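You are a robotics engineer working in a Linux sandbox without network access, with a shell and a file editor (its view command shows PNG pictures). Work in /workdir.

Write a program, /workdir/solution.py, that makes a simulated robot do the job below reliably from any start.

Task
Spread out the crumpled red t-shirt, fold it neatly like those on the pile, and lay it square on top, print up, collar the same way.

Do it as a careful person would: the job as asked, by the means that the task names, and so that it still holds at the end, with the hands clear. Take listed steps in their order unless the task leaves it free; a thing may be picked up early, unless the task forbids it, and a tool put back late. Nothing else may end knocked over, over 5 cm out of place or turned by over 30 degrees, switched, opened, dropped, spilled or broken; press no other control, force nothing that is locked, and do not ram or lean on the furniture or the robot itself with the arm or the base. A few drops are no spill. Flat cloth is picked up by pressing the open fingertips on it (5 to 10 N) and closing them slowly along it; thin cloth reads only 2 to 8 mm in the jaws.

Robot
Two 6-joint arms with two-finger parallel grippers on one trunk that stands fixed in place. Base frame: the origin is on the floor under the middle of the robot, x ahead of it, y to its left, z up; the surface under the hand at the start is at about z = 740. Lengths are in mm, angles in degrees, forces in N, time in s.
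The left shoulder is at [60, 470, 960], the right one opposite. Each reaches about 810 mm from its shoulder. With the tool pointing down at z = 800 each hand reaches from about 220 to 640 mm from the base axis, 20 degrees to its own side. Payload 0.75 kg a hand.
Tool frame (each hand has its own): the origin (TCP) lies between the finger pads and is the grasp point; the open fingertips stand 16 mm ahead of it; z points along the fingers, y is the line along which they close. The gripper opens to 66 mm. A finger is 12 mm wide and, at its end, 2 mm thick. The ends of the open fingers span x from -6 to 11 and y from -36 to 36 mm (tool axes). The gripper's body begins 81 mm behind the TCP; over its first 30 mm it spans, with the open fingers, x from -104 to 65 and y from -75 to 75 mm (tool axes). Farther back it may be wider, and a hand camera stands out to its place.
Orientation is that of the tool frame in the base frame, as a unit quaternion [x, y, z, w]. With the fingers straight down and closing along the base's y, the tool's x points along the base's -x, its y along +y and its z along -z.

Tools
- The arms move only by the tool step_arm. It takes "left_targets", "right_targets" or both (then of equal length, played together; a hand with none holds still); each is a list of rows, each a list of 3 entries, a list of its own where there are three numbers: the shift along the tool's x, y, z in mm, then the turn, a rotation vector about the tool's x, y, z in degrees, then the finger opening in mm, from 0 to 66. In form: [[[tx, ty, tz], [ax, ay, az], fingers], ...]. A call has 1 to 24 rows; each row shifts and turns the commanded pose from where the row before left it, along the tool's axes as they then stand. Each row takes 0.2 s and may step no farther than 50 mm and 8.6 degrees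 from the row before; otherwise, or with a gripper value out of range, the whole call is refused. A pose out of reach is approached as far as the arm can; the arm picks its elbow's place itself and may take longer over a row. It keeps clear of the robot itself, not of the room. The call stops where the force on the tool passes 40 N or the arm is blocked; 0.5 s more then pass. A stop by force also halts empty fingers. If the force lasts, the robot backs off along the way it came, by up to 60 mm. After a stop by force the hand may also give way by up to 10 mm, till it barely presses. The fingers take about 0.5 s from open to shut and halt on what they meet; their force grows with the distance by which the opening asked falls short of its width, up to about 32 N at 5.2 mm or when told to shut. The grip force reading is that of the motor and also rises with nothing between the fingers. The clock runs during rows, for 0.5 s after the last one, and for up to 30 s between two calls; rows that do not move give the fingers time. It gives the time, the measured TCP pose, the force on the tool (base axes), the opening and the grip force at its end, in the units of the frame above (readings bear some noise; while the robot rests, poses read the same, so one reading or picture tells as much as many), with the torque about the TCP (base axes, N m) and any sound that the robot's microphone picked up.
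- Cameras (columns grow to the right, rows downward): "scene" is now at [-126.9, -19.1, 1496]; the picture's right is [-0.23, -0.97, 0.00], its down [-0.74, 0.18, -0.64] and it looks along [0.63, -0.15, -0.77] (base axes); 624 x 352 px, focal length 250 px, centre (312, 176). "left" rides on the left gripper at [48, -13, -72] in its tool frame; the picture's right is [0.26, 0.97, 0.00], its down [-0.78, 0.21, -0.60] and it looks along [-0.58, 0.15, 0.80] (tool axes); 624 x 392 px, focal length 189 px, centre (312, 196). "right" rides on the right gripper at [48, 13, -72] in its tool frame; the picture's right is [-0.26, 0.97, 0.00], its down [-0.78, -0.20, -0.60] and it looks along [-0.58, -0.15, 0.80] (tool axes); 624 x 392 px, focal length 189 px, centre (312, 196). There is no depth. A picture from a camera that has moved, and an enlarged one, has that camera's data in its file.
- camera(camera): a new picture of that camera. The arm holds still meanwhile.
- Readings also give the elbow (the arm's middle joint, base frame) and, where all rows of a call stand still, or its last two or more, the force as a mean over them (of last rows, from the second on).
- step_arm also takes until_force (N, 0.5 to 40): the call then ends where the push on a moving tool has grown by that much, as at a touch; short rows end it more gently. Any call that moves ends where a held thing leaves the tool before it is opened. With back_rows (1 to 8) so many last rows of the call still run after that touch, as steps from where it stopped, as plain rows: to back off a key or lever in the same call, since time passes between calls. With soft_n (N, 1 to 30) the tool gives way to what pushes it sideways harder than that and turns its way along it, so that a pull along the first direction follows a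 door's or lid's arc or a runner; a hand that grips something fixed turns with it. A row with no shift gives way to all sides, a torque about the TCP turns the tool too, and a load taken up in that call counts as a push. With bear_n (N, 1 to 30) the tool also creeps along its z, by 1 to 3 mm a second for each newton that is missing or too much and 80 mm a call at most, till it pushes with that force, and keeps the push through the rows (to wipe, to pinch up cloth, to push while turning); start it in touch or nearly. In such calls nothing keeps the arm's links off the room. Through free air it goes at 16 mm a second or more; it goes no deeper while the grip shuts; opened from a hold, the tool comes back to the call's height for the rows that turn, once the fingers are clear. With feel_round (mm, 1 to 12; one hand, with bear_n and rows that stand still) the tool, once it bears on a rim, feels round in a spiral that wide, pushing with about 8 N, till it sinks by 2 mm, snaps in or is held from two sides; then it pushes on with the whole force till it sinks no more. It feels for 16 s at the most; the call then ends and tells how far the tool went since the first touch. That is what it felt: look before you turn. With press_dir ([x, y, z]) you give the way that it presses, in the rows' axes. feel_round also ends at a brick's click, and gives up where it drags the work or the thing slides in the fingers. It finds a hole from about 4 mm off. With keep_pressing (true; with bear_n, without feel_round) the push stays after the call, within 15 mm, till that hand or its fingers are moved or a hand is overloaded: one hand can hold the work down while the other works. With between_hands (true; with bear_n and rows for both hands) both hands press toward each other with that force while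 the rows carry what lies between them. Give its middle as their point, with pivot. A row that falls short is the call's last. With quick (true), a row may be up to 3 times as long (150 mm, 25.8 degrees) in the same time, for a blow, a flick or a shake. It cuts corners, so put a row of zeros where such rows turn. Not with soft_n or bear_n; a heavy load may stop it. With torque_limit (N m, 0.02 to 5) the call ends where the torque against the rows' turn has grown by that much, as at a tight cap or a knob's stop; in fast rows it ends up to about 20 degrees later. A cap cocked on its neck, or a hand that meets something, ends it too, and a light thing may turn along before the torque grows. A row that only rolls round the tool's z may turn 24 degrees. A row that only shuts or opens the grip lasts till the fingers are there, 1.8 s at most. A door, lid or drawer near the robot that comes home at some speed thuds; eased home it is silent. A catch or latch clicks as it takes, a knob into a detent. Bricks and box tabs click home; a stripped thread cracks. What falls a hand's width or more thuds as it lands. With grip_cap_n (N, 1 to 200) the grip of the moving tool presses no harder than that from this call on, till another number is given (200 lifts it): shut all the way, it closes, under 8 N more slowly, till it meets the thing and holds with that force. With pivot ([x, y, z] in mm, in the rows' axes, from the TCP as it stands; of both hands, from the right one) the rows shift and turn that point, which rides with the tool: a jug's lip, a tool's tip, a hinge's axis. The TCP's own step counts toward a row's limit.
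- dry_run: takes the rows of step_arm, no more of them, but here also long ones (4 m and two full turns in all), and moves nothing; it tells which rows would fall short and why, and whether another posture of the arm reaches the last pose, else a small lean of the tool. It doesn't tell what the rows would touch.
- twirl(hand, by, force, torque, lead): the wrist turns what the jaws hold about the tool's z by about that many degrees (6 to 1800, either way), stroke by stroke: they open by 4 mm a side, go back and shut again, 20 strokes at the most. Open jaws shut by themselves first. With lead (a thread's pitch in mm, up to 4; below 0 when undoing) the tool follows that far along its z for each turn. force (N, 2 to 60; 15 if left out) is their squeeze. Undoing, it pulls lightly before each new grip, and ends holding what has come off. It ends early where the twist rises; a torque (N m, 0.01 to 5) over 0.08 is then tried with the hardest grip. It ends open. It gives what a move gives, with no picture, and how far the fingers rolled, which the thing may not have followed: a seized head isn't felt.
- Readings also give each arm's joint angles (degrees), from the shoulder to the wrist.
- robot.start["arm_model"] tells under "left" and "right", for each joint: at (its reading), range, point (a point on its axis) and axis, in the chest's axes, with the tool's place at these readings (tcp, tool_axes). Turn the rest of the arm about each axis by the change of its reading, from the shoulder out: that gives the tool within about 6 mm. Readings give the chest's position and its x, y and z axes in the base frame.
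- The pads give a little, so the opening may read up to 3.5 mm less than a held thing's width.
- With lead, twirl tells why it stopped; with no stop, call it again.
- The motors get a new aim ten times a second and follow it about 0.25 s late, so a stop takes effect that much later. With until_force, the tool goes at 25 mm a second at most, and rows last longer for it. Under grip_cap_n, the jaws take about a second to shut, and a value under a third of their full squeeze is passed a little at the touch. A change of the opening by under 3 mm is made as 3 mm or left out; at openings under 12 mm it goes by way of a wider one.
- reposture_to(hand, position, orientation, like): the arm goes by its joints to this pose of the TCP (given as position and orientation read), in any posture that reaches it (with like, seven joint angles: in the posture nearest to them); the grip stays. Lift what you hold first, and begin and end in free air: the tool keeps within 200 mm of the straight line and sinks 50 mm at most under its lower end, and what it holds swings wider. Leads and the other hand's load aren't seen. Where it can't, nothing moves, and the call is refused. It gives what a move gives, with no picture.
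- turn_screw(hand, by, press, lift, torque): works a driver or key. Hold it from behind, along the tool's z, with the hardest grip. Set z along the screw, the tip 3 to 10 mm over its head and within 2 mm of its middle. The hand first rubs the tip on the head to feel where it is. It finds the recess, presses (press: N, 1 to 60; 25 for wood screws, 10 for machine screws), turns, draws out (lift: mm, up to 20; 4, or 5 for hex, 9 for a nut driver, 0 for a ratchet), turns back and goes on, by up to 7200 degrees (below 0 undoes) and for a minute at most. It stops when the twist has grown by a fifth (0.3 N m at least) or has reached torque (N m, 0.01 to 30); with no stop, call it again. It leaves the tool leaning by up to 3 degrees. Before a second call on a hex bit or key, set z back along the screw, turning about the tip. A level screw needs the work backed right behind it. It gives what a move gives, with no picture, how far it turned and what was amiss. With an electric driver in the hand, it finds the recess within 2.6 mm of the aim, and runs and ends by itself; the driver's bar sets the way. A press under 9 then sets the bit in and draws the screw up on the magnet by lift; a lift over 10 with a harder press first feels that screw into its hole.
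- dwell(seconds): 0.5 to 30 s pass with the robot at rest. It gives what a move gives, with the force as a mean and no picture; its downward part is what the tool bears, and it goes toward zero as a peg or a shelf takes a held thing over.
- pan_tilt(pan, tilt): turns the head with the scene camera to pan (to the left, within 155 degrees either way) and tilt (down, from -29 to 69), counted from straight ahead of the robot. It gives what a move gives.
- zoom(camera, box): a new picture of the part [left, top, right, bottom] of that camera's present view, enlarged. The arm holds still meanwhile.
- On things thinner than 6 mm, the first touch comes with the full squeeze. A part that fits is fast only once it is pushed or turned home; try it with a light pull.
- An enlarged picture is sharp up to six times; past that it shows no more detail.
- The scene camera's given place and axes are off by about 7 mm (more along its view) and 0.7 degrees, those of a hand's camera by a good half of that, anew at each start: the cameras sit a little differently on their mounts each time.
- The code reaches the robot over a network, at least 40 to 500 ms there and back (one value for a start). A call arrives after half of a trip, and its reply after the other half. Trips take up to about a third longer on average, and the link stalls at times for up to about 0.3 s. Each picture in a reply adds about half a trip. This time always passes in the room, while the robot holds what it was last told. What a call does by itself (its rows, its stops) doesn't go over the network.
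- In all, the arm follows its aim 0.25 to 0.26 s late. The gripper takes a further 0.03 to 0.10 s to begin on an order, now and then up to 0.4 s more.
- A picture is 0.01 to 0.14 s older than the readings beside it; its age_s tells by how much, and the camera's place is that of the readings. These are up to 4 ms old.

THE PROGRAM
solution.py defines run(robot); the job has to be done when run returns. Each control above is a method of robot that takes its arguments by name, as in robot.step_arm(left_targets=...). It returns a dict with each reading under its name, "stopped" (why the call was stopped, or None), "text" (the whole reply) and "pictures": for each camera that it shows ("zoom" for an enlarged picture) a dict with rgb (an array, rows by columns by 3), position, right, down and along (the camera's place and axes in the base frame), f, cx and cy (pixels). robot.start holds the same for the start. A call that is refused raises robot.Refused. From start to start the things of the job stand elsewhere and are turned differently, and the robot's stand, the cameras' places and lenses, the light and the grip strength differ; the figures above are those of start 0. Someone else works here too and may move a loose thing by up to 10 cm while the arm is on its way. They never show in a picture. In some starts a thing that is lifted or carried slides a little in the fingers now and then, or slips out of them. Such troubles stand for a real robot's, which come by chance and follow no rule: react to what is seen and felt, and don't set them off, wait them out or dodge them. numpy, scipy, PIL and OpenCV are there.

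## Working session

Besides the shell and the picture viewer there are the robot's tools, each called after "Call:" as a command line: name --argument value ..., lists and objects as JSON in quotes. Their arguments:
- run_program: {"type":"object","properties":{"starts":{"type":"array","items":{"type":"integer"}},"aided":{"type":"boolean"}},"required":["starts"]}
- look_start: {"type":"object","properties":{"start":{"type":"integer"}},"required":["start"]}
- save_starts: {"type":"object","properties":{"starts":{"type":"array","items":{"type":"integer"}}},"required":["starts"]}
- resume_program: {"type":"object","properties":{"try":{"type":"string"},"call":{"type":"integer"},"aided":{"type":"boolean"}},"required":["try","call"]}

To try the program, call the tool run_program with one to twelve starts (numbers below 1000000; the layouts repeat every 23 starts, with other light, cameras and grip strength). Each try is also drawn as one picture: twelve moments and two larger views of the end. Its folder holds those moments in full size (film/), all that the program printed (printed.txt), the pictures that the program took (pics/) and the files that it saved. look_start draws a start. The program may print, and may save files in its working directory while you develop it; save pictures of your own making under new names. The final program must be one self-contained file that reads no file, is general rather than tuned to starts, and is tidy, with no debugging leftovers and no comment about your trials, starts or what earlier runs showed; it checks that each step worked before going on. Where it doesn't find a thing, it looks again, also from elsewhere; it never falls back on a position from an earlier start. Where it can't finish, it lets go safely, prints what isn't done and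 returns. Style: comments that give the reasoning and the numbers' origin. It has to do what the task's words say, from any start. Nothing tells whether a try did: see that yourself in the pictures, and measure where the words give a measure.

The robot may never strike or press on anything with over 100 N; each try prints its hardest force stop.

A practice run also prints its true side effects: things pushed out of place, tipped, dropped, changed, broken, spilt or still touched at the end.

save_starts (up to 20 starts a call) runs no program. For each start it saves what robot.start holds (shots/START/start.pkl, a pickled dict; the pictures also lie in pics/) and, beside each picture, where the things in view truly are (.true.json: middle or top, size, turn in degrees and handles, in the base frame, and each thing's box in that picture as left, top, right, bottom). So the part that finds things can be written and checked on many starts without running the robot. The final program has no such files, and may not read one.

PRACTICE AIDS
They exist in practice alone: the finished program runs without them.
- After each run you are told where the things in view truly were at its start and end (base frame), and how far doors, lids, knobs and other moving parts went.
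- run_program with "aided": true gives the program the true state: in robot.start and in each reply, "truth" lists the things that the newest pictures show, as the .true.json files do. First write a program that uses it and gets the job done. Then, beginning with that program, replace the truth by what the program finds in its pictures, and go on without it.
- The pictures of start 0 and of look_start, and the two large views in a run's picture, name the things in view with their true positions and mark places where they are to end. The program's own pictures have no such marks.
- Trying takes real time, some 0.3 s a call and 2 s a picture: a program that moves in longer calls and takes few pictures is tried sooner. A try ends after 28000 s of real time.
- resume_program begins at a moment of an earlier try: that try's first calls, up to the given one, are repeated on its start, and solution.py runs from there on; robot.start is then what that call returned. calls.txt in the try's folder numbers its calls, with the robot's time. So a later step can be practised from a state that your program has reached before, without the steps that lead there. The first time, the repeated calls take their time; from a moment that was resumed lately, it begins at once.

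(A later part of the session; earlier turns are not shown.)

```bash
cd /workdir; cat src/b_vision.py
```

```text
# ---------------------------------------------------------------- pictures

CELL = 2.                            # mm to a pixel of a plan view
CORNER = np.array([190., -560])      # base x, y of a plan view's first pixel
PLAN = CORNER + CELL * np.moveaxis(np.indices((300, 540)), 0, -1)   # base x, y of every pixel


class Picture:
    """A picture with its camera; fix turns the camera's axes by what calibration has found."""

    def __init__(self, data, fix=Rot.identity()):
        self.rgb = np.ascontiguousarray(data['rgb'])
        self.place = vec(data['position'])
        self.axes = fix.apply([data['right'], data['down'], data['along']])
        self.focal, self.centre = data['f'], vec(data['cx'], data['cy'])

    def project(self, points):
        seen = (np.asarray(points, float) - self.place) @ self.axes.T
        return self.centre + self.focal * seen[..., :2] / seen[..., 2:]

    def ray(self, pixel):
        return unit(vec((pixel - self.centre) / self.focal, 1) @ self.axes)

    def sample(self, points):
        """The colours seen at a grid of points; black outside the picture."""
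        pixels = (self.project(points) - 0.5).astype(np.float32)
        return cv2.remap(self.rgb, pixels[..., 0], pixels[..., 1], cv2.INTER_LINEAR)

    def plan(self, height):
        """The picture as seen from straight above, true for what lies at this height."""
        return self.sample(np.dstack([PLAN, np.full(PLAN.shape[:2], height)]))


def channels(rgb):
    return np.moveaxis(cv2.GaussianBlur(rgb.astype(np.float32), (0, 0), 0.7), -1, 0)


def is_red(rgb):
    """In any light the shirt's green lies a tenth of the way from its blue to its red, the wood's half way."""
    red, green, blue = channels(rgb)
    return (green < np.minimum(0.76 * red, red - 18)) & (green - blue < 0.29 * (red - blue))


def is_green(rgb):
    red, green, blue = channels(rgb)
    return (green > 25) & (green > 1.05 * red) & (green > 1.12 * blue)


def disc(radius):
    return cv2.getStructuringElement(cv2.MORPH_ELLIPSE, (2 * radius + 1,) * 2)


def opened(mask, radius):
    return cv2.morphologyEx(mask.astype(np.uint8), cv2.MORPH_OPEN, disc(radius)) > 0


def closed(mask, radius):
    return cv2.morphologyEx(mask.astype(np.uint8), cv2.MORPH_CLOSE, disc(radius)) > 0


def largest(mask):
    labels, count = ndimage.label(mask)
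    return labels == 1 + np.argmax(np.bincount(labels.ravel())[1:]) if count else mask


def area(mask):
    return mask.sum() * CELL ** 2


def at_points(plan, points):
    """A plan view's values at base x, y."""
    index = (np.asarray(points, float) - CORNER) / CELL
    return ndimage.map_coordinates(plan, np.moveaxis(np.atleast_2d(index), -1, 0), float, order=1, mode='nearest')


def outline(mask):
    """The outer boundary of a plan mask, in base x, y."""
    contours, _ = cv2.findContours(mask.astype(np.uint8), cv2.RETR_EXTERNAL, cv2.CHAIN_APPROX_NONE)
    return CORNER + CELL * max(contours, key=len)[:, 0, ::-1]


def shirt_in(rgb):
    """Masks of the shirt and of its green print; green that lies mostly outside the red's hull is something else."""
    labels, _ = ndimage.label(opened(is_red(rgb), 1))
    sizes = np.bincount(labels.ravel(), labels.ravel() > 0)
    red = (sizes > max(0.08 * sizes.max(), 0))[labels]       # an arm may cut the shirt in two
    printed, hull = np.zeros_like(red), np.zeros(red.shape, np.uint8)
    if red.any():
        cv2.fillConvexPoly(hull, cv2.convexHull(np.argwhere(red)[:, ::-1]), 1)
    labels, _ = ndimage.label(closed(is_green(rgb), 3) & ~red)
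    for label in np.flatnonzero(np.bincount(labels.ravel())[1:] > 12) + 1:
        if hull[labels == label].mean() > 0.7:
            printed |= labels == label
    return ndimage.binary_fill_holes(closed(red | printed, 2)), printed


class Frame:
    """A place and heading on the table: v runs along the heading, u to the left of it."""

    def __init__(self, origin, heading):
        self.origin, self.heading = vec(origin), wrap(heading)
        self.axes = np.array([direction(heading + 90), direction(heading)])

    def place(self, u, v):
        return self.origin + np.stack(np.broadcast_arrays(u, v), -1) @ self.axes

    def local(self, points):
        return (points - self.origin) @ self.axes.T

    def carried(self, before, after):
        """This frame as it would stand if it rode on another one that moves."""
        return Frame(after.place(*before.local(self.origin)), self.heading + after.heading - before.heading)


# ---------------------------------------------------------------- the shirt

# Points of the flat shirt's outline, measured in plan views: u from the middle line, v from the hem.
SLEEVE_TIP, SEAM = vec(255, 320), vec(148, 390)
FLAT_AREA = 146000.


class Sight:
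    """The shirt as one picture shows it on the table."""

    def __init__(self, picture, height=TABLE + 4):
        self.picture, self.height = picture, height
        plan = picture.plan(height)
        self.mask, self.printed = shirt_in(plan)
        self.cut_off = (ndimage.binary_dilation(self.mask, iterations=2) & ~plan.any(2)).any()
        inside = self.mask.astype(np.uint8)
        self.depth = CELL * (cv2.distanceTransform(inside, cv2.DIST_L2, 5)
                             - cv2.distanceTransform(1 - inside, cv2.DIST_L2, 5) + 0.5 - inside)

    def lies_beside(self, before):
        """Whether cloth shows well outside the outline of an earlier sight."""
        return area(opened(self.mask & (before.depth < -14), 3)) > 900

    def edge(self, start, way):
        """The last point with cloth on a ray of up to 300 mm; its start if there is none."""
        points = start + np.arange(300)[:, None] * way
        return points[np.flatnonzero(vec(1, at_points(self.depth, points[1:])) > 0).max()]

    def sides(self, frame, vs):
        """The outline's left and right points, each as the median of those at these distances along a frame."""
        return np.array([np.median([self.edge(frame.place(0, v), sign * frame.axes[0]) for v in vs], 0) for sign in (1, -1)])

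    def inward(self, point):
        """The way from a point toward the cloth around it."""
        around = PLAN[self.mask & (np.linalg.norm(PLAN - point, axis=2) < 30 + max(at_points(self.depth, point)[0], 0))]
        return unit(around.mean(0) - point + 1e-6) if len(around) else vec(0, 0)

    def corners(self):
        """The outline, and how blunt it is at each point: the share of cloth in circles of 12 to 50 mm about it."""
        # The print's pale dots would cut notches into an edge that runs through it.
        edge, cloth = outline(self.mask), cv2.dilate(self.printed.astype(np.float32), disc(10)) + self.mask
        return edge, np.mean([at_points(cv2.filter2D(cloth, -1, disc(r) / disc(r).sum()), edge) for r in (6, 10, 16, 25)], 0)

    def within(self, point, depth):
        """The nearest point that lies so deep inside the outline."""
        deep = PLAN[self.depth >= min(depth, self.depth.max())]
        return deep[np.argmin(np.linalg.norm(deep - point, axis=1))]

    def locate(self, shape, rough):
        """The frame near a rough one in which a piece of outline fits best, or None; points over 8 mm off count as hidden."""
        shifts = np.mgrid[-45:46:3, -45:46:3].reshape(2, -1).T
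        fits = []
        for turn in np.arange(-21, 21.1, 1.5):
            points = Frame(rough.origin, rough.heading + turn).place(*shape.T)
            misfit = np.minimum(abs(at_points(self.depth, points + shifts[:, None])), 8).mean(1)
            fits.append((misfit.min(), Frame(rough.origin + shifts[misfit.argmin()], rough.heading + turn)))
        misfit, frame = min(fits, key=lambda each: each[0])
        LOG('misfit', round(misfit, 1))  #DEV
        return frame if misfit < 6 else None

    def walk(self, point, distances):
        """The points so far on along the outline: anticlockwise, or clockwise for negative distances."""
        edge = ndimage.gaussian_filter1d(outline(self.mask), 1.2, axis=0, mode='wrap')
        if cv2.contourArea(edge.astype(np.float32), oriented=True) < 0:
            edge = edge[::-1]
        edge = np.roll(edge, -np.argmin(np.linalg.norm(edge - point, axis=1)), 0)
        gone = vec(0, np.cumsum(np.linalg.norm(np.diff(edge, axis=0), axis=1)))
        return np.stack([np.interp(distances, gone, each, period=gone[-1] + CELL) for each in edge.T], -1)

    def find_body(self):
        """Of a shirt with its hem away from the robot, the frame that runs from there midway between its sides."""
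        cloth = PLAN[self.mask]
        line = Frame(cloth.mean(0) + [230, 0], 180)
        for _ in range(2):
            low, high = (self.sides(line, vs).mean(0) for vs in ((60, 80, 100), (160, 180, 200)))
            line = Frame(self.edge(high, unit(low - high + [1e-6, 0])), bearing(high - low))
        return line

    def find_neck(self):
        """The neckband's left and right end on such a shirt: two spikes, 98 to 116 apart, near the middle line's end."""
        body = self.find_body()
        along = np.arange(-200, 201, 2)
        edge = self.walk(self.edge(body.place(0, 250), body.axes[1]), along)

        def turn(reach):
            heading = bearing((np.roll(edge, -reach, 0) - edge).T)
            return wrap(heading - np.roll(heading, reach))

        # A spike turns sharply within 10 mm, and unlike a corner has turned back again within 32.
        spike = np.minimum(turn(5) - 0.6 * np.maximum(turn(16), 0), 40)
        pairs = np.array([(first, first + apart) for apart in range(49, 59) for first in range(16, len(edge) - 16 - apart)])
        merit = spike[pairs].min(1) + 0.3 * spike[pairs].max(1) - 0.12 * abs(along[pairs].mean(1))
        return edge[pairs[merit.argmax()]]

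    def find_seams(self):
        """For each hand, where a sleeve's seam meets the shoulder's edge; None if the shoulders do not show.

        Cloth bends but does not stretch, so a seam lies a known way along the outline: 100 from the neckband's end.
        """
        if area(self.mask) > 0.8 * FLAT_AREA:
            return {hand: self.walk(end, -100 * SIDE[hand]) for hand, end in zip(HANDS, self.find_neck())}
        # From a sleeve's tip that trails they lie 128 and up to 430 on; only that edge runs so far without a corner.
        edge, found = outline(self.mask), []
        for hand in HANDS:
            tip = edge[np.argmax(edge @ [-1, 0.7 * SIDE[hand]])]
            cuff, cut, near, neck, end, *beyond = self.walk(tip, SIDE[hand] * vec(-40, 40, 128, 200, 400, range(430, 330, -5)))
            sharp, straight, reach = np.linalg.norm([cuff - cut, neck - tip, end - tip], axis=1)
            LOG('chain', hand, round(sharp), round(straight), round(reach))  #DEV
            if sharp < 68 and straight > 186 and reach > 342:
                # Ridges take up some of that way, but the other sleeve points straight away from the robot.
                far = next((point for point in beyond if point[0] < edge[:, 0].max() - 118), beyond[-1])
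                found.append((reach, {hand: near, OTHER[hand]: far}))
        return max(found, key=lambda each: each[0])[1] if found else None


# ---------------------------------------------------------------- folded shirts

PILE_TOP = TABLE + 62                # three folded shirts of about 21 mm
PILE_SIZE = vec(175, 215)            # of its top face, across and along; the rounded edges add 7 all round
NEAT_SIZE = PILE_SIZE + 14
SEEN_SIZE = NEAT_SIZE - [0, 14]      # up to the middle of the collar, where fit_box puts the far side
CORNERS = NEAT_SIZE / 2 * [[1, 1], [1, -1], [-1, -1], [-1, 1]]


def fit_box(mask, rough, straight=2):
    """Frame and size of the rectangle that a folded shirt fills, with a heading near a rough one.

    The heading is taken from so many of its sides, in the order right, left, near.
    """
    edge = outline(mask)

    def sides(heading):
        """Per side, the offsets of the outline's points along its middle part."""
        local = Frame(edge.mean(0), heading).local(edge)
        part = 2 * (local - local.min(0)) / np.ptp(local, axis=0) - 1
        return [local[(abs(part[:, 1 - axis]) < 0.75) & (sign * part[:, axis] > 0.55), axis] for axis in (0, 1) for sign in (-1, 1)]

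    def roughness(heading):
        return sum(abs(side - np.median(side)).mean() if len(side) else np.inf for side in sides(heading)[:straight])

    heading = min(rough + np.arange(-15, 15.1, 0.5), key=roughness)
    right, left, near, far = (np.median(side) if len(side) else 0 for side in sides(heading))
    low, high = vec(right, near), vec(left, far)
    return Frame(Frame(edge.mean(0), heading).place(*(low + high) / 2), heading), high - low


def sticks_out(mask, frame, size):
    """How far a mask passes the right, left and near side of a rectangle; at the far side stands the collar."""
    u, v = frame.local(outline(mask)).T
    return max(abs(u).max() - size[0] / 2, -v.min() - size[1] / 2)


def is_neat(sight, frame, size, doubt):
    """Whether a folded shirt meets the task's measures, 25 mm in size and 15 for what sticks out, and is smooth.

    Pleats show in the print, which spans 7600 square mm when it lies flat.
    """
    smooth = sight.printed.any() and cv2.contourArea(cv2.convexHull(PLAN[sight.printed].astype(np.float32))) > 5900
    return smooth and abs(size - SEEN_SIZE).max() <= 25 + doubt and sticks_out(sight.mask, frame, size) <= 15 + doubt


def find_pile(picture):
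    """The frame at the middle of the pile's top shirt, heading for its collar; None if it is not in full view."""
    plan = picture.plan(PILE_TOP - 8)     # the outline seen is that of the rounded edge, a little under the top
    top = largest(opened(ndimage.binary_fill_holes(closed(largest(opened(is_green(plan), 2)), 1)), 6))
    if not 0.75 < area(top) / PILE_SIZE.prod() < 1.25:
        return None
    extent, angle = cv2.minAreaRect(outline(top).astype(np.float32))[1:]
    pile, size = fit_box(top, angle + (90 if extent[1] > extent[0] else 0))
    if abs(size - PILE_SIZE).max() > 22:
        return None
    # The print's pale dots and bow lie toward the fold, away from the collar.
    red = channels(plan)[0]
    pale = top & (red > 1.6 * np.median(red[top])) & (ndimage.distance_transform_edt(top) > 6)
    if pale.any() and pile.local(PLAN[pale])[:, 1].mean() > 0:
        return Frame(pile.origin, pile.heading + 180)
    return pile


# ---------------------------------------------------------------- the robot and the table in pictures

def find_fingertip(picture, empty, tip, rot):
    """The pixel of a shut gripper's tip, given the same view without it; None if it is not near where it is read."""
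    expected = picture.project(tip)
    along = unit(expected - picture.project(tip - rot.apply([0, 0, 30])))
    now, before = channels(picture.rgb), channels(empty.rgb)
    # The black fingers leave under half of the light that the table or the shirt gave; their shadow leaves more.
    nearby = np.hypot(*(np.indices(now.shape[1:]) - expected[::-1, None, None])) < 40
    finger = largest(nearby & (now[0] < 0.5 * before[0]))
    pixels = np.argwhere(finger)[:, ::-1] + 0.5
    if len(pixels) < 60:
        return None
    ahead = pixels @ along
    found = pixels[ahead > ahead.max() - 1.5].mean(0)
    return found if np.linalg.norm(found - expected) < 32 else None


def find_near_edge(sight):
    """The least x at which the table is seen: it ends there, or the robot's grey plate hides the rest."""
    red, _, blue = channels(sight.picture.plan(TABLE))
    free = (abs(PLAN[0, :, 1] - 60) < 230) & (sight.depth[:70].max(0) < -20)
    warmth = np.median((red - blue)[:70, free], axis=1)
    return PLAN[np.flatnonzero(vec(0, warmth) < 0.55 * np.median(warmth[50:])).max(), 0, 0]
```

```bash
cd /workdir; sed -n 1,420p src/c_job.py
```

```text
# ---------------------------------------------------------------- looking and handling

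WORK_BOX = [200, -270, TABLE], [740, 380, TABLE + 20]
PILE_BOX = [190, -560, TABLE], [640, -110, PILE_TOP + 30]
WHOLE_BOX = [190, -560, TABLE], [790, 520, PILE_TOP]


class Worker:
    """The robot's eye and hands, and what it can do with cloth."""

    def __init__(self, robot):
        self.robot, self.arms = robot, Arms(robot)
        self.fix = Rot.identity()
        self.view = None

    def turn_head(self, pan=0, tilt=45):
        self.robot.pan_tilt(pan=pan, tilt=tilt)
        self.view = Picture(self.robot.camera(camera='scene')['pictures']['scene'])

    def zoom(self, low, high):
        """An enlarged picture of the box between two corners."""
        pixels = self.view.project(np.array(np.meshgrid(*zip(low, high))).reshape(3, -1).T)
        size = vec(self.view.rgb.shape[1::-1])
        box = vec(np.clip(pixels.min(0), 0, size - 20), np.clip(pixels.max(0), 20, size))
        return Picture(self.robot.zoom(camera='scene', box=box.astype(int).tolist())['pictures']['zoom'], self.fix)

    def search(self, what, find, box):
        """What find makes of a picture of the box; failing that, of the whole table with the head turned about."""
        found = find(self.zoom(*box))
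        if found is None:
            for pan, tilt in ((0, 45), (-25, 52), (25, 52), (0, 62)):
                self.turn_head(pan, tilt)
                found = find(self.zoom(*WHOLE_BOX))
                if found is not None:
                    break
            self.turn_head()
        if found is None:
            raise Setback('%s is not in sight' % what)
        return found

    def find_shirt(self, height=TABLE + 4, box=WORK_BOX):
        def find(picture):
            sight = Sight(picture, height)
            return sight if area(sight.mask) > 0.1 * FLAT_AREA and not sight.cut_off else None

        return self.search('the red shirt', find, box)

    def glance(self, height=TABLE + 4, box=WORK_BOX):
        """As much of the shirt as shows past the hands."""
        sight = Sight(self.zoom(*box), height)
        if not sight.mask.any():
            raise Setback('the red shirt is hidden')
        return sight

    def calibrate(self):
        """Make the scene camera and the hands agree, by showing it the shut fingertips from the side."""
        arms = self.arms
        box = [250, -230, TABLE], [640, 230, TABLE + 100]
        empty = self.zoom(*box)
        shown = []
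        for x in (310, 560, 400, 480):
            arms.move(*({hand: Goal(vec(x, 80 * SIDE[hand], z), attitude(-80 * SIDE[hand], 42), 0) for hand in HANDS}
                        for z in (870, 835)))
            picture = self.zoom(*box)
            for hand in HANDS:
                pixel = find_fingertip(picture, empty, arms.tip(hand), arms.rot(hand))
                if pixel is not None:
                    shown.append((hand, arms.tip(hand) - picture.place, picture.ray(pixel)))
            if all(sum(whose == hand for whose, _, _ in shown) >= 2 for hand in HANDS):
                break
        if {whose for whose, _, _ in shown} == set(HANDS):
            # What the hands have in common is the camera's error; their own errors change with the posture.
            self.fix = Rot.align_vectors([sum(unit(read) for _, read, _ in shown)], [sum(ray for _, _, ray in shown)])[0]
        LOG('calibrated', len(shown), self.fix.as_rotvec(degrees=True).round(2))  #DEV
        self.step_aside()

    def step_aside(self, *hands):
        """Up and apart first: hands that lean toward each other would meet if they were set upright there."""
        tips = {hand: self.arms.asked[hand].tip for hand in hands or HANDS}
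        self.arms.move({hand: Goal(tip + [0, 0, np.clip(830 - tip[2], 0, 90)]) for hand, tip in tips.items()},
                       {hand: Goal(vec(tip[0], tip[1] + 60 * SIDE[hand], max(tip[2], 890))) for hand, tip in tips.items()},
                       {hand: self.arms.aside(hand) for hand in tips})

    def hover(self, goals, gap):
        """Come down to just over the goals with the fingers open."""
        self.arms.move({hand: Goal(goal.tip + [0, 0, 100], goal.rot, gap) for hand, goal in goals.items()},
                       {hand: Goal(goal.tip + [0, 0, 50]) for hand, goal in goals.items()}, insist=True)

    def check_unmoved(self, sight):
        if self.glance(sight.height).lies_beside(sight):
            raise Setback('the shirt has been moved')

    def pinch(self, goals, sight, gap=36, thick=3):
        """Pinch the cloth at each hand's goal; a hand that gets less than one layer tries again, wider and further in."""
        arms = self.arms
        if any(goal is None for goal in goals.values()):
            raise Spoilt('a hand does not reach the place to pinch')
        for attempt in range(3):
            self.hover(goals, gap)
            if attempt == 0:
                self.check_unmoved(sight)
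            self.press_and_shut(goals, gap, thick)
            goals = {hand: goal._replace(tip=goal.tip + vec(9 * sight.inward(goal.tip[:2]), 0))
                     for hand, goal in goals.items() if arms.gap(hand) < 0.45}
            if not goals:
                return
            gap += 8
            arms.move({hand: Goal(arms.asked[hand].tip + [0, 0, 14], gap=gap) for hand in goals})
        raise Setback('the fingers get no hold of the cloth')

    def scoop(self, begins, ends, sight):
        """Take a folded shirt by its sides: each hand lands wide open at its beginning and has shut at its end."""
        for attempt in range(2):
            self.hover(begins, 66)
            if attempt == 0:
                self.check_unmoved(sight)
            self.press_and_shut(begins, 66, 6, ends)
            # Both halves in the jaws read over 6 mm; the top half alone reads up to 5.7.
            begins = {hand: goal for hand, goal in begins.items() if self.arms.gap(hand) < 5.9}
            LOG('scooped', [(self.arms.gap(h), self.arms.reading[h + '_grip_force']) for h in HANDS])  #DEV
            if attempt == 1 or not begins:
                return
            # Opened on the spot, the inner finger would push the side into a pleat.
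            self.arms.move({hand: Goal(self.arms.tip(hand) + [0, 0, 12]) for hand in begins})
            self.wipe({hand: 1.4 * (begins[hand].tip - ends[hand].tip)[:2] for hand in begins}, 26, rise=6)

    def press_and_shut(self, goals, gap, thick, ends=None):
        """Press the open fingertips with about 7 N on cloth so thick, and shut them; if there are ends, on the way to those."""
        arms = self.arms
        # The joints' lag stays as it is while the hands go on sinking, and their friction reads as 3 to 5 N from below.
        friction = {hand: max(arms.upward_force(hand), 3) for hand in goals}
        give = {hand: arms.give(hand) for hand in goals}

        def shut_by(hand, part):
            """The goal with the jaws shut by this part. Of jaws that lean sideways the lower finger stays on the table."""
            goal = between(goals[hand]._replace(gap=gap), (ends or goals)[hand]._replace(gap=0), part)
            return goal._replace(tip=goal.tip + [0, 0, abs(goal.rot.apply([0, goal.gap / 2, 0])[2]) - part])

        def press(*ways):
            with suppress(Setback):      # at full reach their friction may pass for 40 N; the fingers are on the cloth then
                arms.move(*ways, step=25)

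        press({hand: Goal(shut_by(hand, 0).tip - arms.lag(hand) + [0, 0, thick - 3 * give[hand]]) for hand in goals})
        for _ in range(6):
            push = {hand: arms.upward_force(hand) - friction[hand] for hand in goals}
            deeper = {hand: arms.asked[hand].tip - [0, 0, np.clip((7 - push[hand]) * give[hand] + 2 * (push[hand] < 2), -8, 12)]
                      for hand in goals}
            if min(push.values()) > 2.5:
                break
            press({hand: Goal(tip) for hand, tip in deeper.items()})
        # The last stretch begins at an opening over 12 mm, from where the jaws shut with their full force.
        ways = [{hand: shut_by(hand, part) for hand in goals} for part in ((0, 0.16, 0.32, 0.48, 0.64, 0.8, 1) if ends else (0, 1))]
        shut = {hand: Goal(gap=0) for hand in goals}
        press(*({hand: goal._replace(tip=goal.tip + deeper[hand] - ways[0][hand].tip) for hand, goal in way.items()} for way in ways), shut)
        for _ in range(2):       # the jaws begin late at times, and creep through a thick bunch
            if not all(arms.has_shut(hand) and arms.asked[hand].gap == 0 for hand in goals):
                press(shut)

    def carry(self, *ways, step=45):
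        self.arms.move(*ways, step=step, insist=True)    # nothing is in the way of a carry, so a stop is a false alarm
        for hand in ways[-1]:
            if not self.arms.holds(hand):
                raise Setback('the cloth has slipped from the %s hand' % hand)

    def steer(self, *ways, step=35):
        """Carry through the ways one by one, each time allowing for the lag that the one before ended with."""
        for way in ways:
            self.carry({hand: goal._replace(tip=goal.tip - np.clip(self.arms.lag(hand), -25, 25)) for hand, goal in way.items()},
                       step=step)

    def turn_over(self, hand, begin, end, rise, drop):
        """Carry a pinch from one point to another along an arc that rises by so much and ends drop above the table."""
        angles = np.linspace(0, np.pi, 7)[1:]
        self.carry(*({hand: Goal(vec(begin + part * (end - begin), TABLE + height), self.arms.asked[hand].rot)}
                     for part, height in zip((1 - np.cos(angles)) / 2, rise * np.sin(angles) + drop * angles / np.pi)), step=35)

    def let_go(self, *hands):
        self.arms.move({hand: Goal(gap=30) for hand in hands})
        self.step_aside(*hands)

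    def wipe(self, wipes, gap, rise):
        """Let go on the move: the cloth's end stands upright in the jaws, and the trailing finger lays it flat."""
        tips = {hand: self.arms.asked[hand].tip for hand in wipes}
        try:
            self.arms.move(*({hand: Goal(tips[hand] + vec(part * wipes[hand], part * rise + up), gap=gap) for hand in wipes}
                             for part, up in ((0.05, 0), (0.2, 0), (0.55, 0), (1, 0), (1.1, 40))))
        except Setback:          # a wipe that the other arm cuts short does no harm
            self.arms.move({hand: Goal(gap=gap) for hand in wipes})

    def wipe_off(self, wipes, gap=24, rise=0):
        self.wipe(wipes, gap, rise)
        self.step_aside(*wipes)


def pair(x, y, z, span, square=False):
    """Both hands abreast in the air, span apart; if square, closing along x and leaning straight ahead."""
    def goal(hand, ahead):
        tip = [ahead, y + SIDE[hand] * span / 2, z]
        return in_air(hand, tip, -90 * SIDE[hand], toward=0) if square else in_air(hand, tip)

    reached = min(goal(hand, x).tip[0] for hand in HANDS)
    return {hand: goal(hand, reached) for hand in HANDS}


def facing(frame, span, v, z, yaw):
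    """Both hands side by side over a frame that heads away from the robot, each turned by yaw toward the other."""
    return {hand: in_air(hand, vec(frame.place(SIDE[hand] * span / 2, v), z), frame.heading - yaw * SIDE[hand],
                         lean=22, toward=frame.heading - 0.8 * yaw * SIDE[hand]) for hand in HANDS}


def astride(frame, us, v, z, slack=0, tilts=(29, 20)):
    """Both hands at their u and this v of such a frame, but nearer each other by slack, closing across it.

    They lean 14 degrees ahead for reach, and tilt apart, which keeps their 150 mm rails clear and the outer
    fingers low. Tilted any more, the right rail would meet the pile.
    """
    return {hand: Goal(vec(frame.place(us[hand] - SIDE[hand] * slack / 2, v), z),
                       attitude(frame.heading, np.hypot(14, tilt), frame.heading + bearing([14, -SIDE[hand] * tilt])))
            for hand, tilt in zip(HANDS, tilts)}


# ---------------------------------------------------------------- the job

GRIP_U, GRIP_V = 146, 372            # where the shoulders are pinched: by the seams, 18 mm inside their edge
LENGTH = 415                         # from the hem to the shoulders, where these are folded
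FOLD = 86                            # the side folds' distance from the middle line; they end up some 5 mm wider
MIDDLE = 38                          # y of the work: both arms reach well there, and the pile can come near
DOUBT = 4                            # what a measure from a picture may be off by; no reason to begin anew
PATIENCE = 1300                      # seconds after which the job is given up: five times what it takes
ROOM = PILE_SIZE[0] / 2 + 12 + SLEEVE_TIP[0]     # from the pile's middle to that of a spread shirt beside it


class Job(Worker):
    def __init__(self, robot):
        super().__init__(robot)
        self.home = self.pile = None     # the pile's frame where it belongs, and where it was last seen
        self.near = self.middle = 0      # where the table begins in x, and the y along which the work is done
        self.flat = None                 # the sight of the shirt when it lay spread out
        self.line = None                 # its frame: from the middle of its hem toward the robot
        self.gathered = []               # where the fingers have left the cloth in a bunch, which only looks like a corner
        self.hem_half = None             # the outline of the packet's lower half, in the packet's frame
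        self.laid = False                # whether the shirt has been put on the pile
        self.riding = None               # its frame there, as last seen
        self.restarts = 0

    def demand(self, met, what):
        """Begin anew if the shirt is not as it should be; after two new beginnings, make the best of it."""
        LOG('demand', what, met)  #DEV
        if not met and self.restarts < 2:
            raise Spoilt(what)

    def prepare(self):
        self.turn_head()
        self.step_aside()
        self.calibrate()
        self.near = find_near_edge(self.find_shirt())
        self.home = self.look_at_pile()
        LOG('pile', self.pile.origin, self.pile.heading, 'near', self.near); dump(self)  #DEV

    # ------------------------------------------------------------ the pile

    def look_at_pile(self, pushed=False):
        before = self.pile
        if self.laid:
            packet = self.look_on_pile()[1]      # the shirt hides the pile and rides on it
            self.pile, self.riding = self.pile.carried(self.riding, packet), packet
        else:
            self.pile = self.search('the pile', find_pile, PILE_BOX)
        if before and not pushed and np.linalg.norm(self.pile.origin - before.origin) > 40:
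            # Someone else has moved it, so its place has moved too.
            self.home = Frame(self.home.origin + self.pile.origin - before.origin, self.home.heading)
        LOG('pile at', self.pile.origin.round(), round(self.pile.heading))  #DEV
        return self.pile

    def push_pile(self, across, along, heading):
        """Shift the pile so far and turn it to a heading: both open fingers push on a side of its bottom shirt."""
        arms, pile, sign = self.arms, self.pile, np.sign(across)

        def at(part, clear, z):
            frame = Frame(pile.place(part * across, part * along), pile.heading + part * wrap(heading - pile.heading))
            # On the line of the push through the pile's middle, so that it does not turn away.
            point = frame.place(-sign * (NEAT_SIZE[0] / 2 + clear), -along / abs(across) * NEAT_SIZE[0] / 2)
            point[0] = max(point[0], 280)        # clear of the robot's plate
            # Leaning keeps the gripper's body off the pile; much more, and a tip that touches the table would jam.
            return {RIGHT: Goal(vec(point, z), attitude(frame.heading + 90 * sign, 18), 66)}

        # That shirt is only 21 thick, so the tips feel for the table, and their height is kept from stretch to stretch.
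        for clear in (42, 80):
            arms.move(at(0, clear + 10, 900), at(0, clear + 6, TABLE + 60), at(0, clear, TABLE + 22))
            arms.feel_down(RIGHT, 32)
            if arms.tip(RIGHT)[2] < TABLE + 34:      # else they stand on a shirt
                break
            arms.move(at(0, clear, 900))
        else:
            raise Setback('the fingers find no free table beside the pile')
        z = min(arms.tip(RIGHT)[2], TABLE + 9) + 5
        LOG('touch', arms.tip(RIGHT).round(), arms.upward_force(RIGHT), arms.reading['stopped'] and arms.reading['stopped'][:18])  #DEV
        arms.move(at(0, clear - 4, z + 4), at(0, 4, z + 4), step=16)
        for part in np.linspace(0, 1, int(abs(across) / 40) + 2)[1:]:
            LOG('pushed', arms.tip(RIGHT).round(), arms.lag(RIGHT).round(), arms.upward_force(RIGHT))  #DEV
            z += 3 * (arms.upward_force(RIGHT) > 6)
            arms.move(at(part, 0, z - np.clip(arms.lag(RIGHT)[2], -8, 0)), step=16)
        LOG('pushed', arms.tip(RIGHT).round(), arms.lag(RIGHT).round(), arms.upward_force(RIGHT))  #DEV
        arms.move(at(1, 26, z + 14), at(1, 45, z + 40), at(1, 50, 900), {RIGHT: arms.aside(RIGHT)})

    def move_pile(self, goal, slack_across, slack_along=np.inf):
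        """Push the pile till it is near a frame. Pushes go across it, slanting by up to 30 degrees."""
        slant = np.tan(np.radians(30))
        for _ in range(4):
            if (abs(goal.local(self.pile.origin)) < [slack_across, slack_along]).all() and abs(wrap(goal.heading - self.pile.heading)) < 20:
                return
            across, along = self.pile.local(goal.origin)
            if abs(along) > slack_along + slant * abs(across):       # a zigzag: out to the right, and back
                across = min(across, max((across - abs(along) / slant) / 2 - 10, -80))
            across += np.copysign(5, across)         # the fingers trail by as much
            try:
                self.push_pile(across, np.clip(along, -slant * abs(across), slant * abs(across)), goal.heading)
            except Setback:
                self.step_aside(RIGHT)
            self.look_at_pile(pushed=True)

    def bring_pile(self, y):
        """Bring the pile to this y, and toward x = 400 if it stands farther out, where the left hand barely reaches."""
        self.move_pile(Frame([min(self.pile.origin[0], 400), y], 0), 16)

    def take_off_pile(self):
        """If the shirt has come to lie on the pile, lift it straight off and put it on the table."""
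        sight = self.find_shirt(PILE_TOP + 12, WHOLE_BOX)
        above = PLAN[(sight.depth > 14) & (abs(self.pile.local(PLAN)) < PILE_SIZE / 2 - 15).all(2)]
        if len(above):
            point = above[np.argmax(self.pile.local(above) @ [-1, 1])]
            self.pinch({RIGHT: Goal(vec(point, PILE_TOP), attitude(0))}, sight, thick=12)
            self.carry({RIGHT: in_air(RIGHT, vec(self.pile.origin, PILE_TOP + 470))})
        self.laid, self.riding = False, None
        if len(above):
            self.set_down()

    def make_room(self):
        """The pile has to stand a sleeve's length to the right of where the work is done."""
        self.look_at_pile()
        if self.pile.origin[1] > MIDDLE + 14 - ROOM:
            self.bring_pile(min(self.home.origin[1], MIDDLE - ROOM))
        self.middle = max(self.pile.origin[1] + ROOM, MIDDLE)

    # ------------------------------------------------------------ spreading out

    def spread_out(self):
        """Work on the shirt till it lies flat and print down, with its collar toward the robot.

        Whatever trails when the shirt is laid down comes to lie flat, and gives the holds for the next lay.
        """
        self.take_off_pile()
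        self.make_room()
        lays = 0                         # by the shoulders, since the last by a diagonal
        for _ in range(9):
            sight = self.find_shirt()
            whole, straight = self.judge_spread(sight)
            if whole and straight:
                self.flat = sight
                return
            seams = sight.find_seams()
            LOG('spread', seams and {h: p.round() for h, p in seams.items()}, 'area', round(area(sight.mask) / FLAT_AREA, 2), 'print', area(sight.printed))  #DEV
            # Shoulders that have rolled under only get worse when they are pinched again.
            spread = lays > 0 or area(sight.mask) > 0.8 * FLAT_AREA
            try:
                if (seams and area(sight.printed) < 600 and (whole or not spread) and lays < 2
                        and all(self.shoulder_goals(sight, seams).values())):
                    lays += 1
                    self.lay_by_shoulders(sight, seams, whole)
                else:
                    lays = 0
                    self.shake_out(sight, *self.best_hold(sight, seams, spread))
            except Setback:
                # If one hand still has the shirt in the air, that hold is as good a beginning as any.
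                holding = [hand for hand in self.aloft() if self.arms.holds(hand)]
                if len(holding) != 1:
                    raise
                LOG('SETBACK in spread, going on with', holding)  #DEV
                lays = 0
                self.let_go(OTHER[holding[0]])
                self.lay_by_diagonal(holding[0])
        raise Setback('the shirt does not come to lie flat')

    def judge_spread(self, sight):
        """Whether the shirt shows all its length and width, and whether it lies straight; notes its middle line."""
        if area(sight.mask) < 0.86 * FLAT_AREA or area(sight.printed) > 600:
            return False, False
        body, neck = sight.find_body(), sight.find_neck()
        low, high = sight.sides(body, (40, 70, 100)), sight.sides(body, (160, 180, 200))
        up = unit(neck.mean(0) - low.mean(0))
        line = self.line = Frame(sight.edge(low.mean(0), -up), bearing(up))
        u, v = line.local(outline(sight.mask)).T
        # Length, width at the hem and at the chest, and the shorter sleeve: 435, 315, 315 and 255 at best.
        shown = v.max(), np.linalg.norm(low[0] - low[1]), np.linalg.norm(high[0] - high[1]), min(u.max(), -u.min())
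        # Out of its place, turned, bent at the chest, and twisted at the neck.
        amiss = (line.place(0, 200)[1] - self.middle, wrap(line.heading - 180), line.local(high.mean(0))[0],
                 wrap(bearing(neck[0] - neck[1]) + 90 - line.heading))
        LOG('line', line.origin.round(), round(line.heading, 1), 'shown', np.round(shown), 'amiss', np.round(amiss, 1))  #DEV
        return np.greater(shown, (400, 280, 280, 175)).all(), np.less(np.abs(amiss), (48, 12, 18, 15)).all()

    def best_hold(self, sight, seams, spread):
        """A hand, and the corner of the shirt for it to pinch."""
        if seams and area(sight.printed) > 600:
            # Print up. Taken by a sleeve with the hand from the other side, it comes out the other way round.
            tips = {hand: 1.4 * seams[OTHER[hand]] - 0.4 * seams[hand] for hand in HANDS}
            hand = min(HANDS, key=lambda each: np.linalg.norm(tips[each] - SHOULDER[each][:2]))
            return hand, self.nearest_reached(hand, sight, tips[hand])
        if spread:               # the hem has trailed, so the far left corner is one of its own
            edge = outline(sight.mask)
            return LEFT, self.nearest_reached(LEFT, sight, edge[np.argmax(edge @ [1, 0.8])])
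        return self.sharpest_corner(sight)

    def nearest_reached(self, hand, sight, point):
        """The point just inside the shirt's outline that is nearest to this one, of those that the hand reaches."""
        edge = outline(sight.mask)
        for each in edge[np.argsort(np.linalg.norm(edge - point, axis=1))][::4]:
            inside = each + 14 * sight.inward(each)
            if on_table(hand, inside):
```

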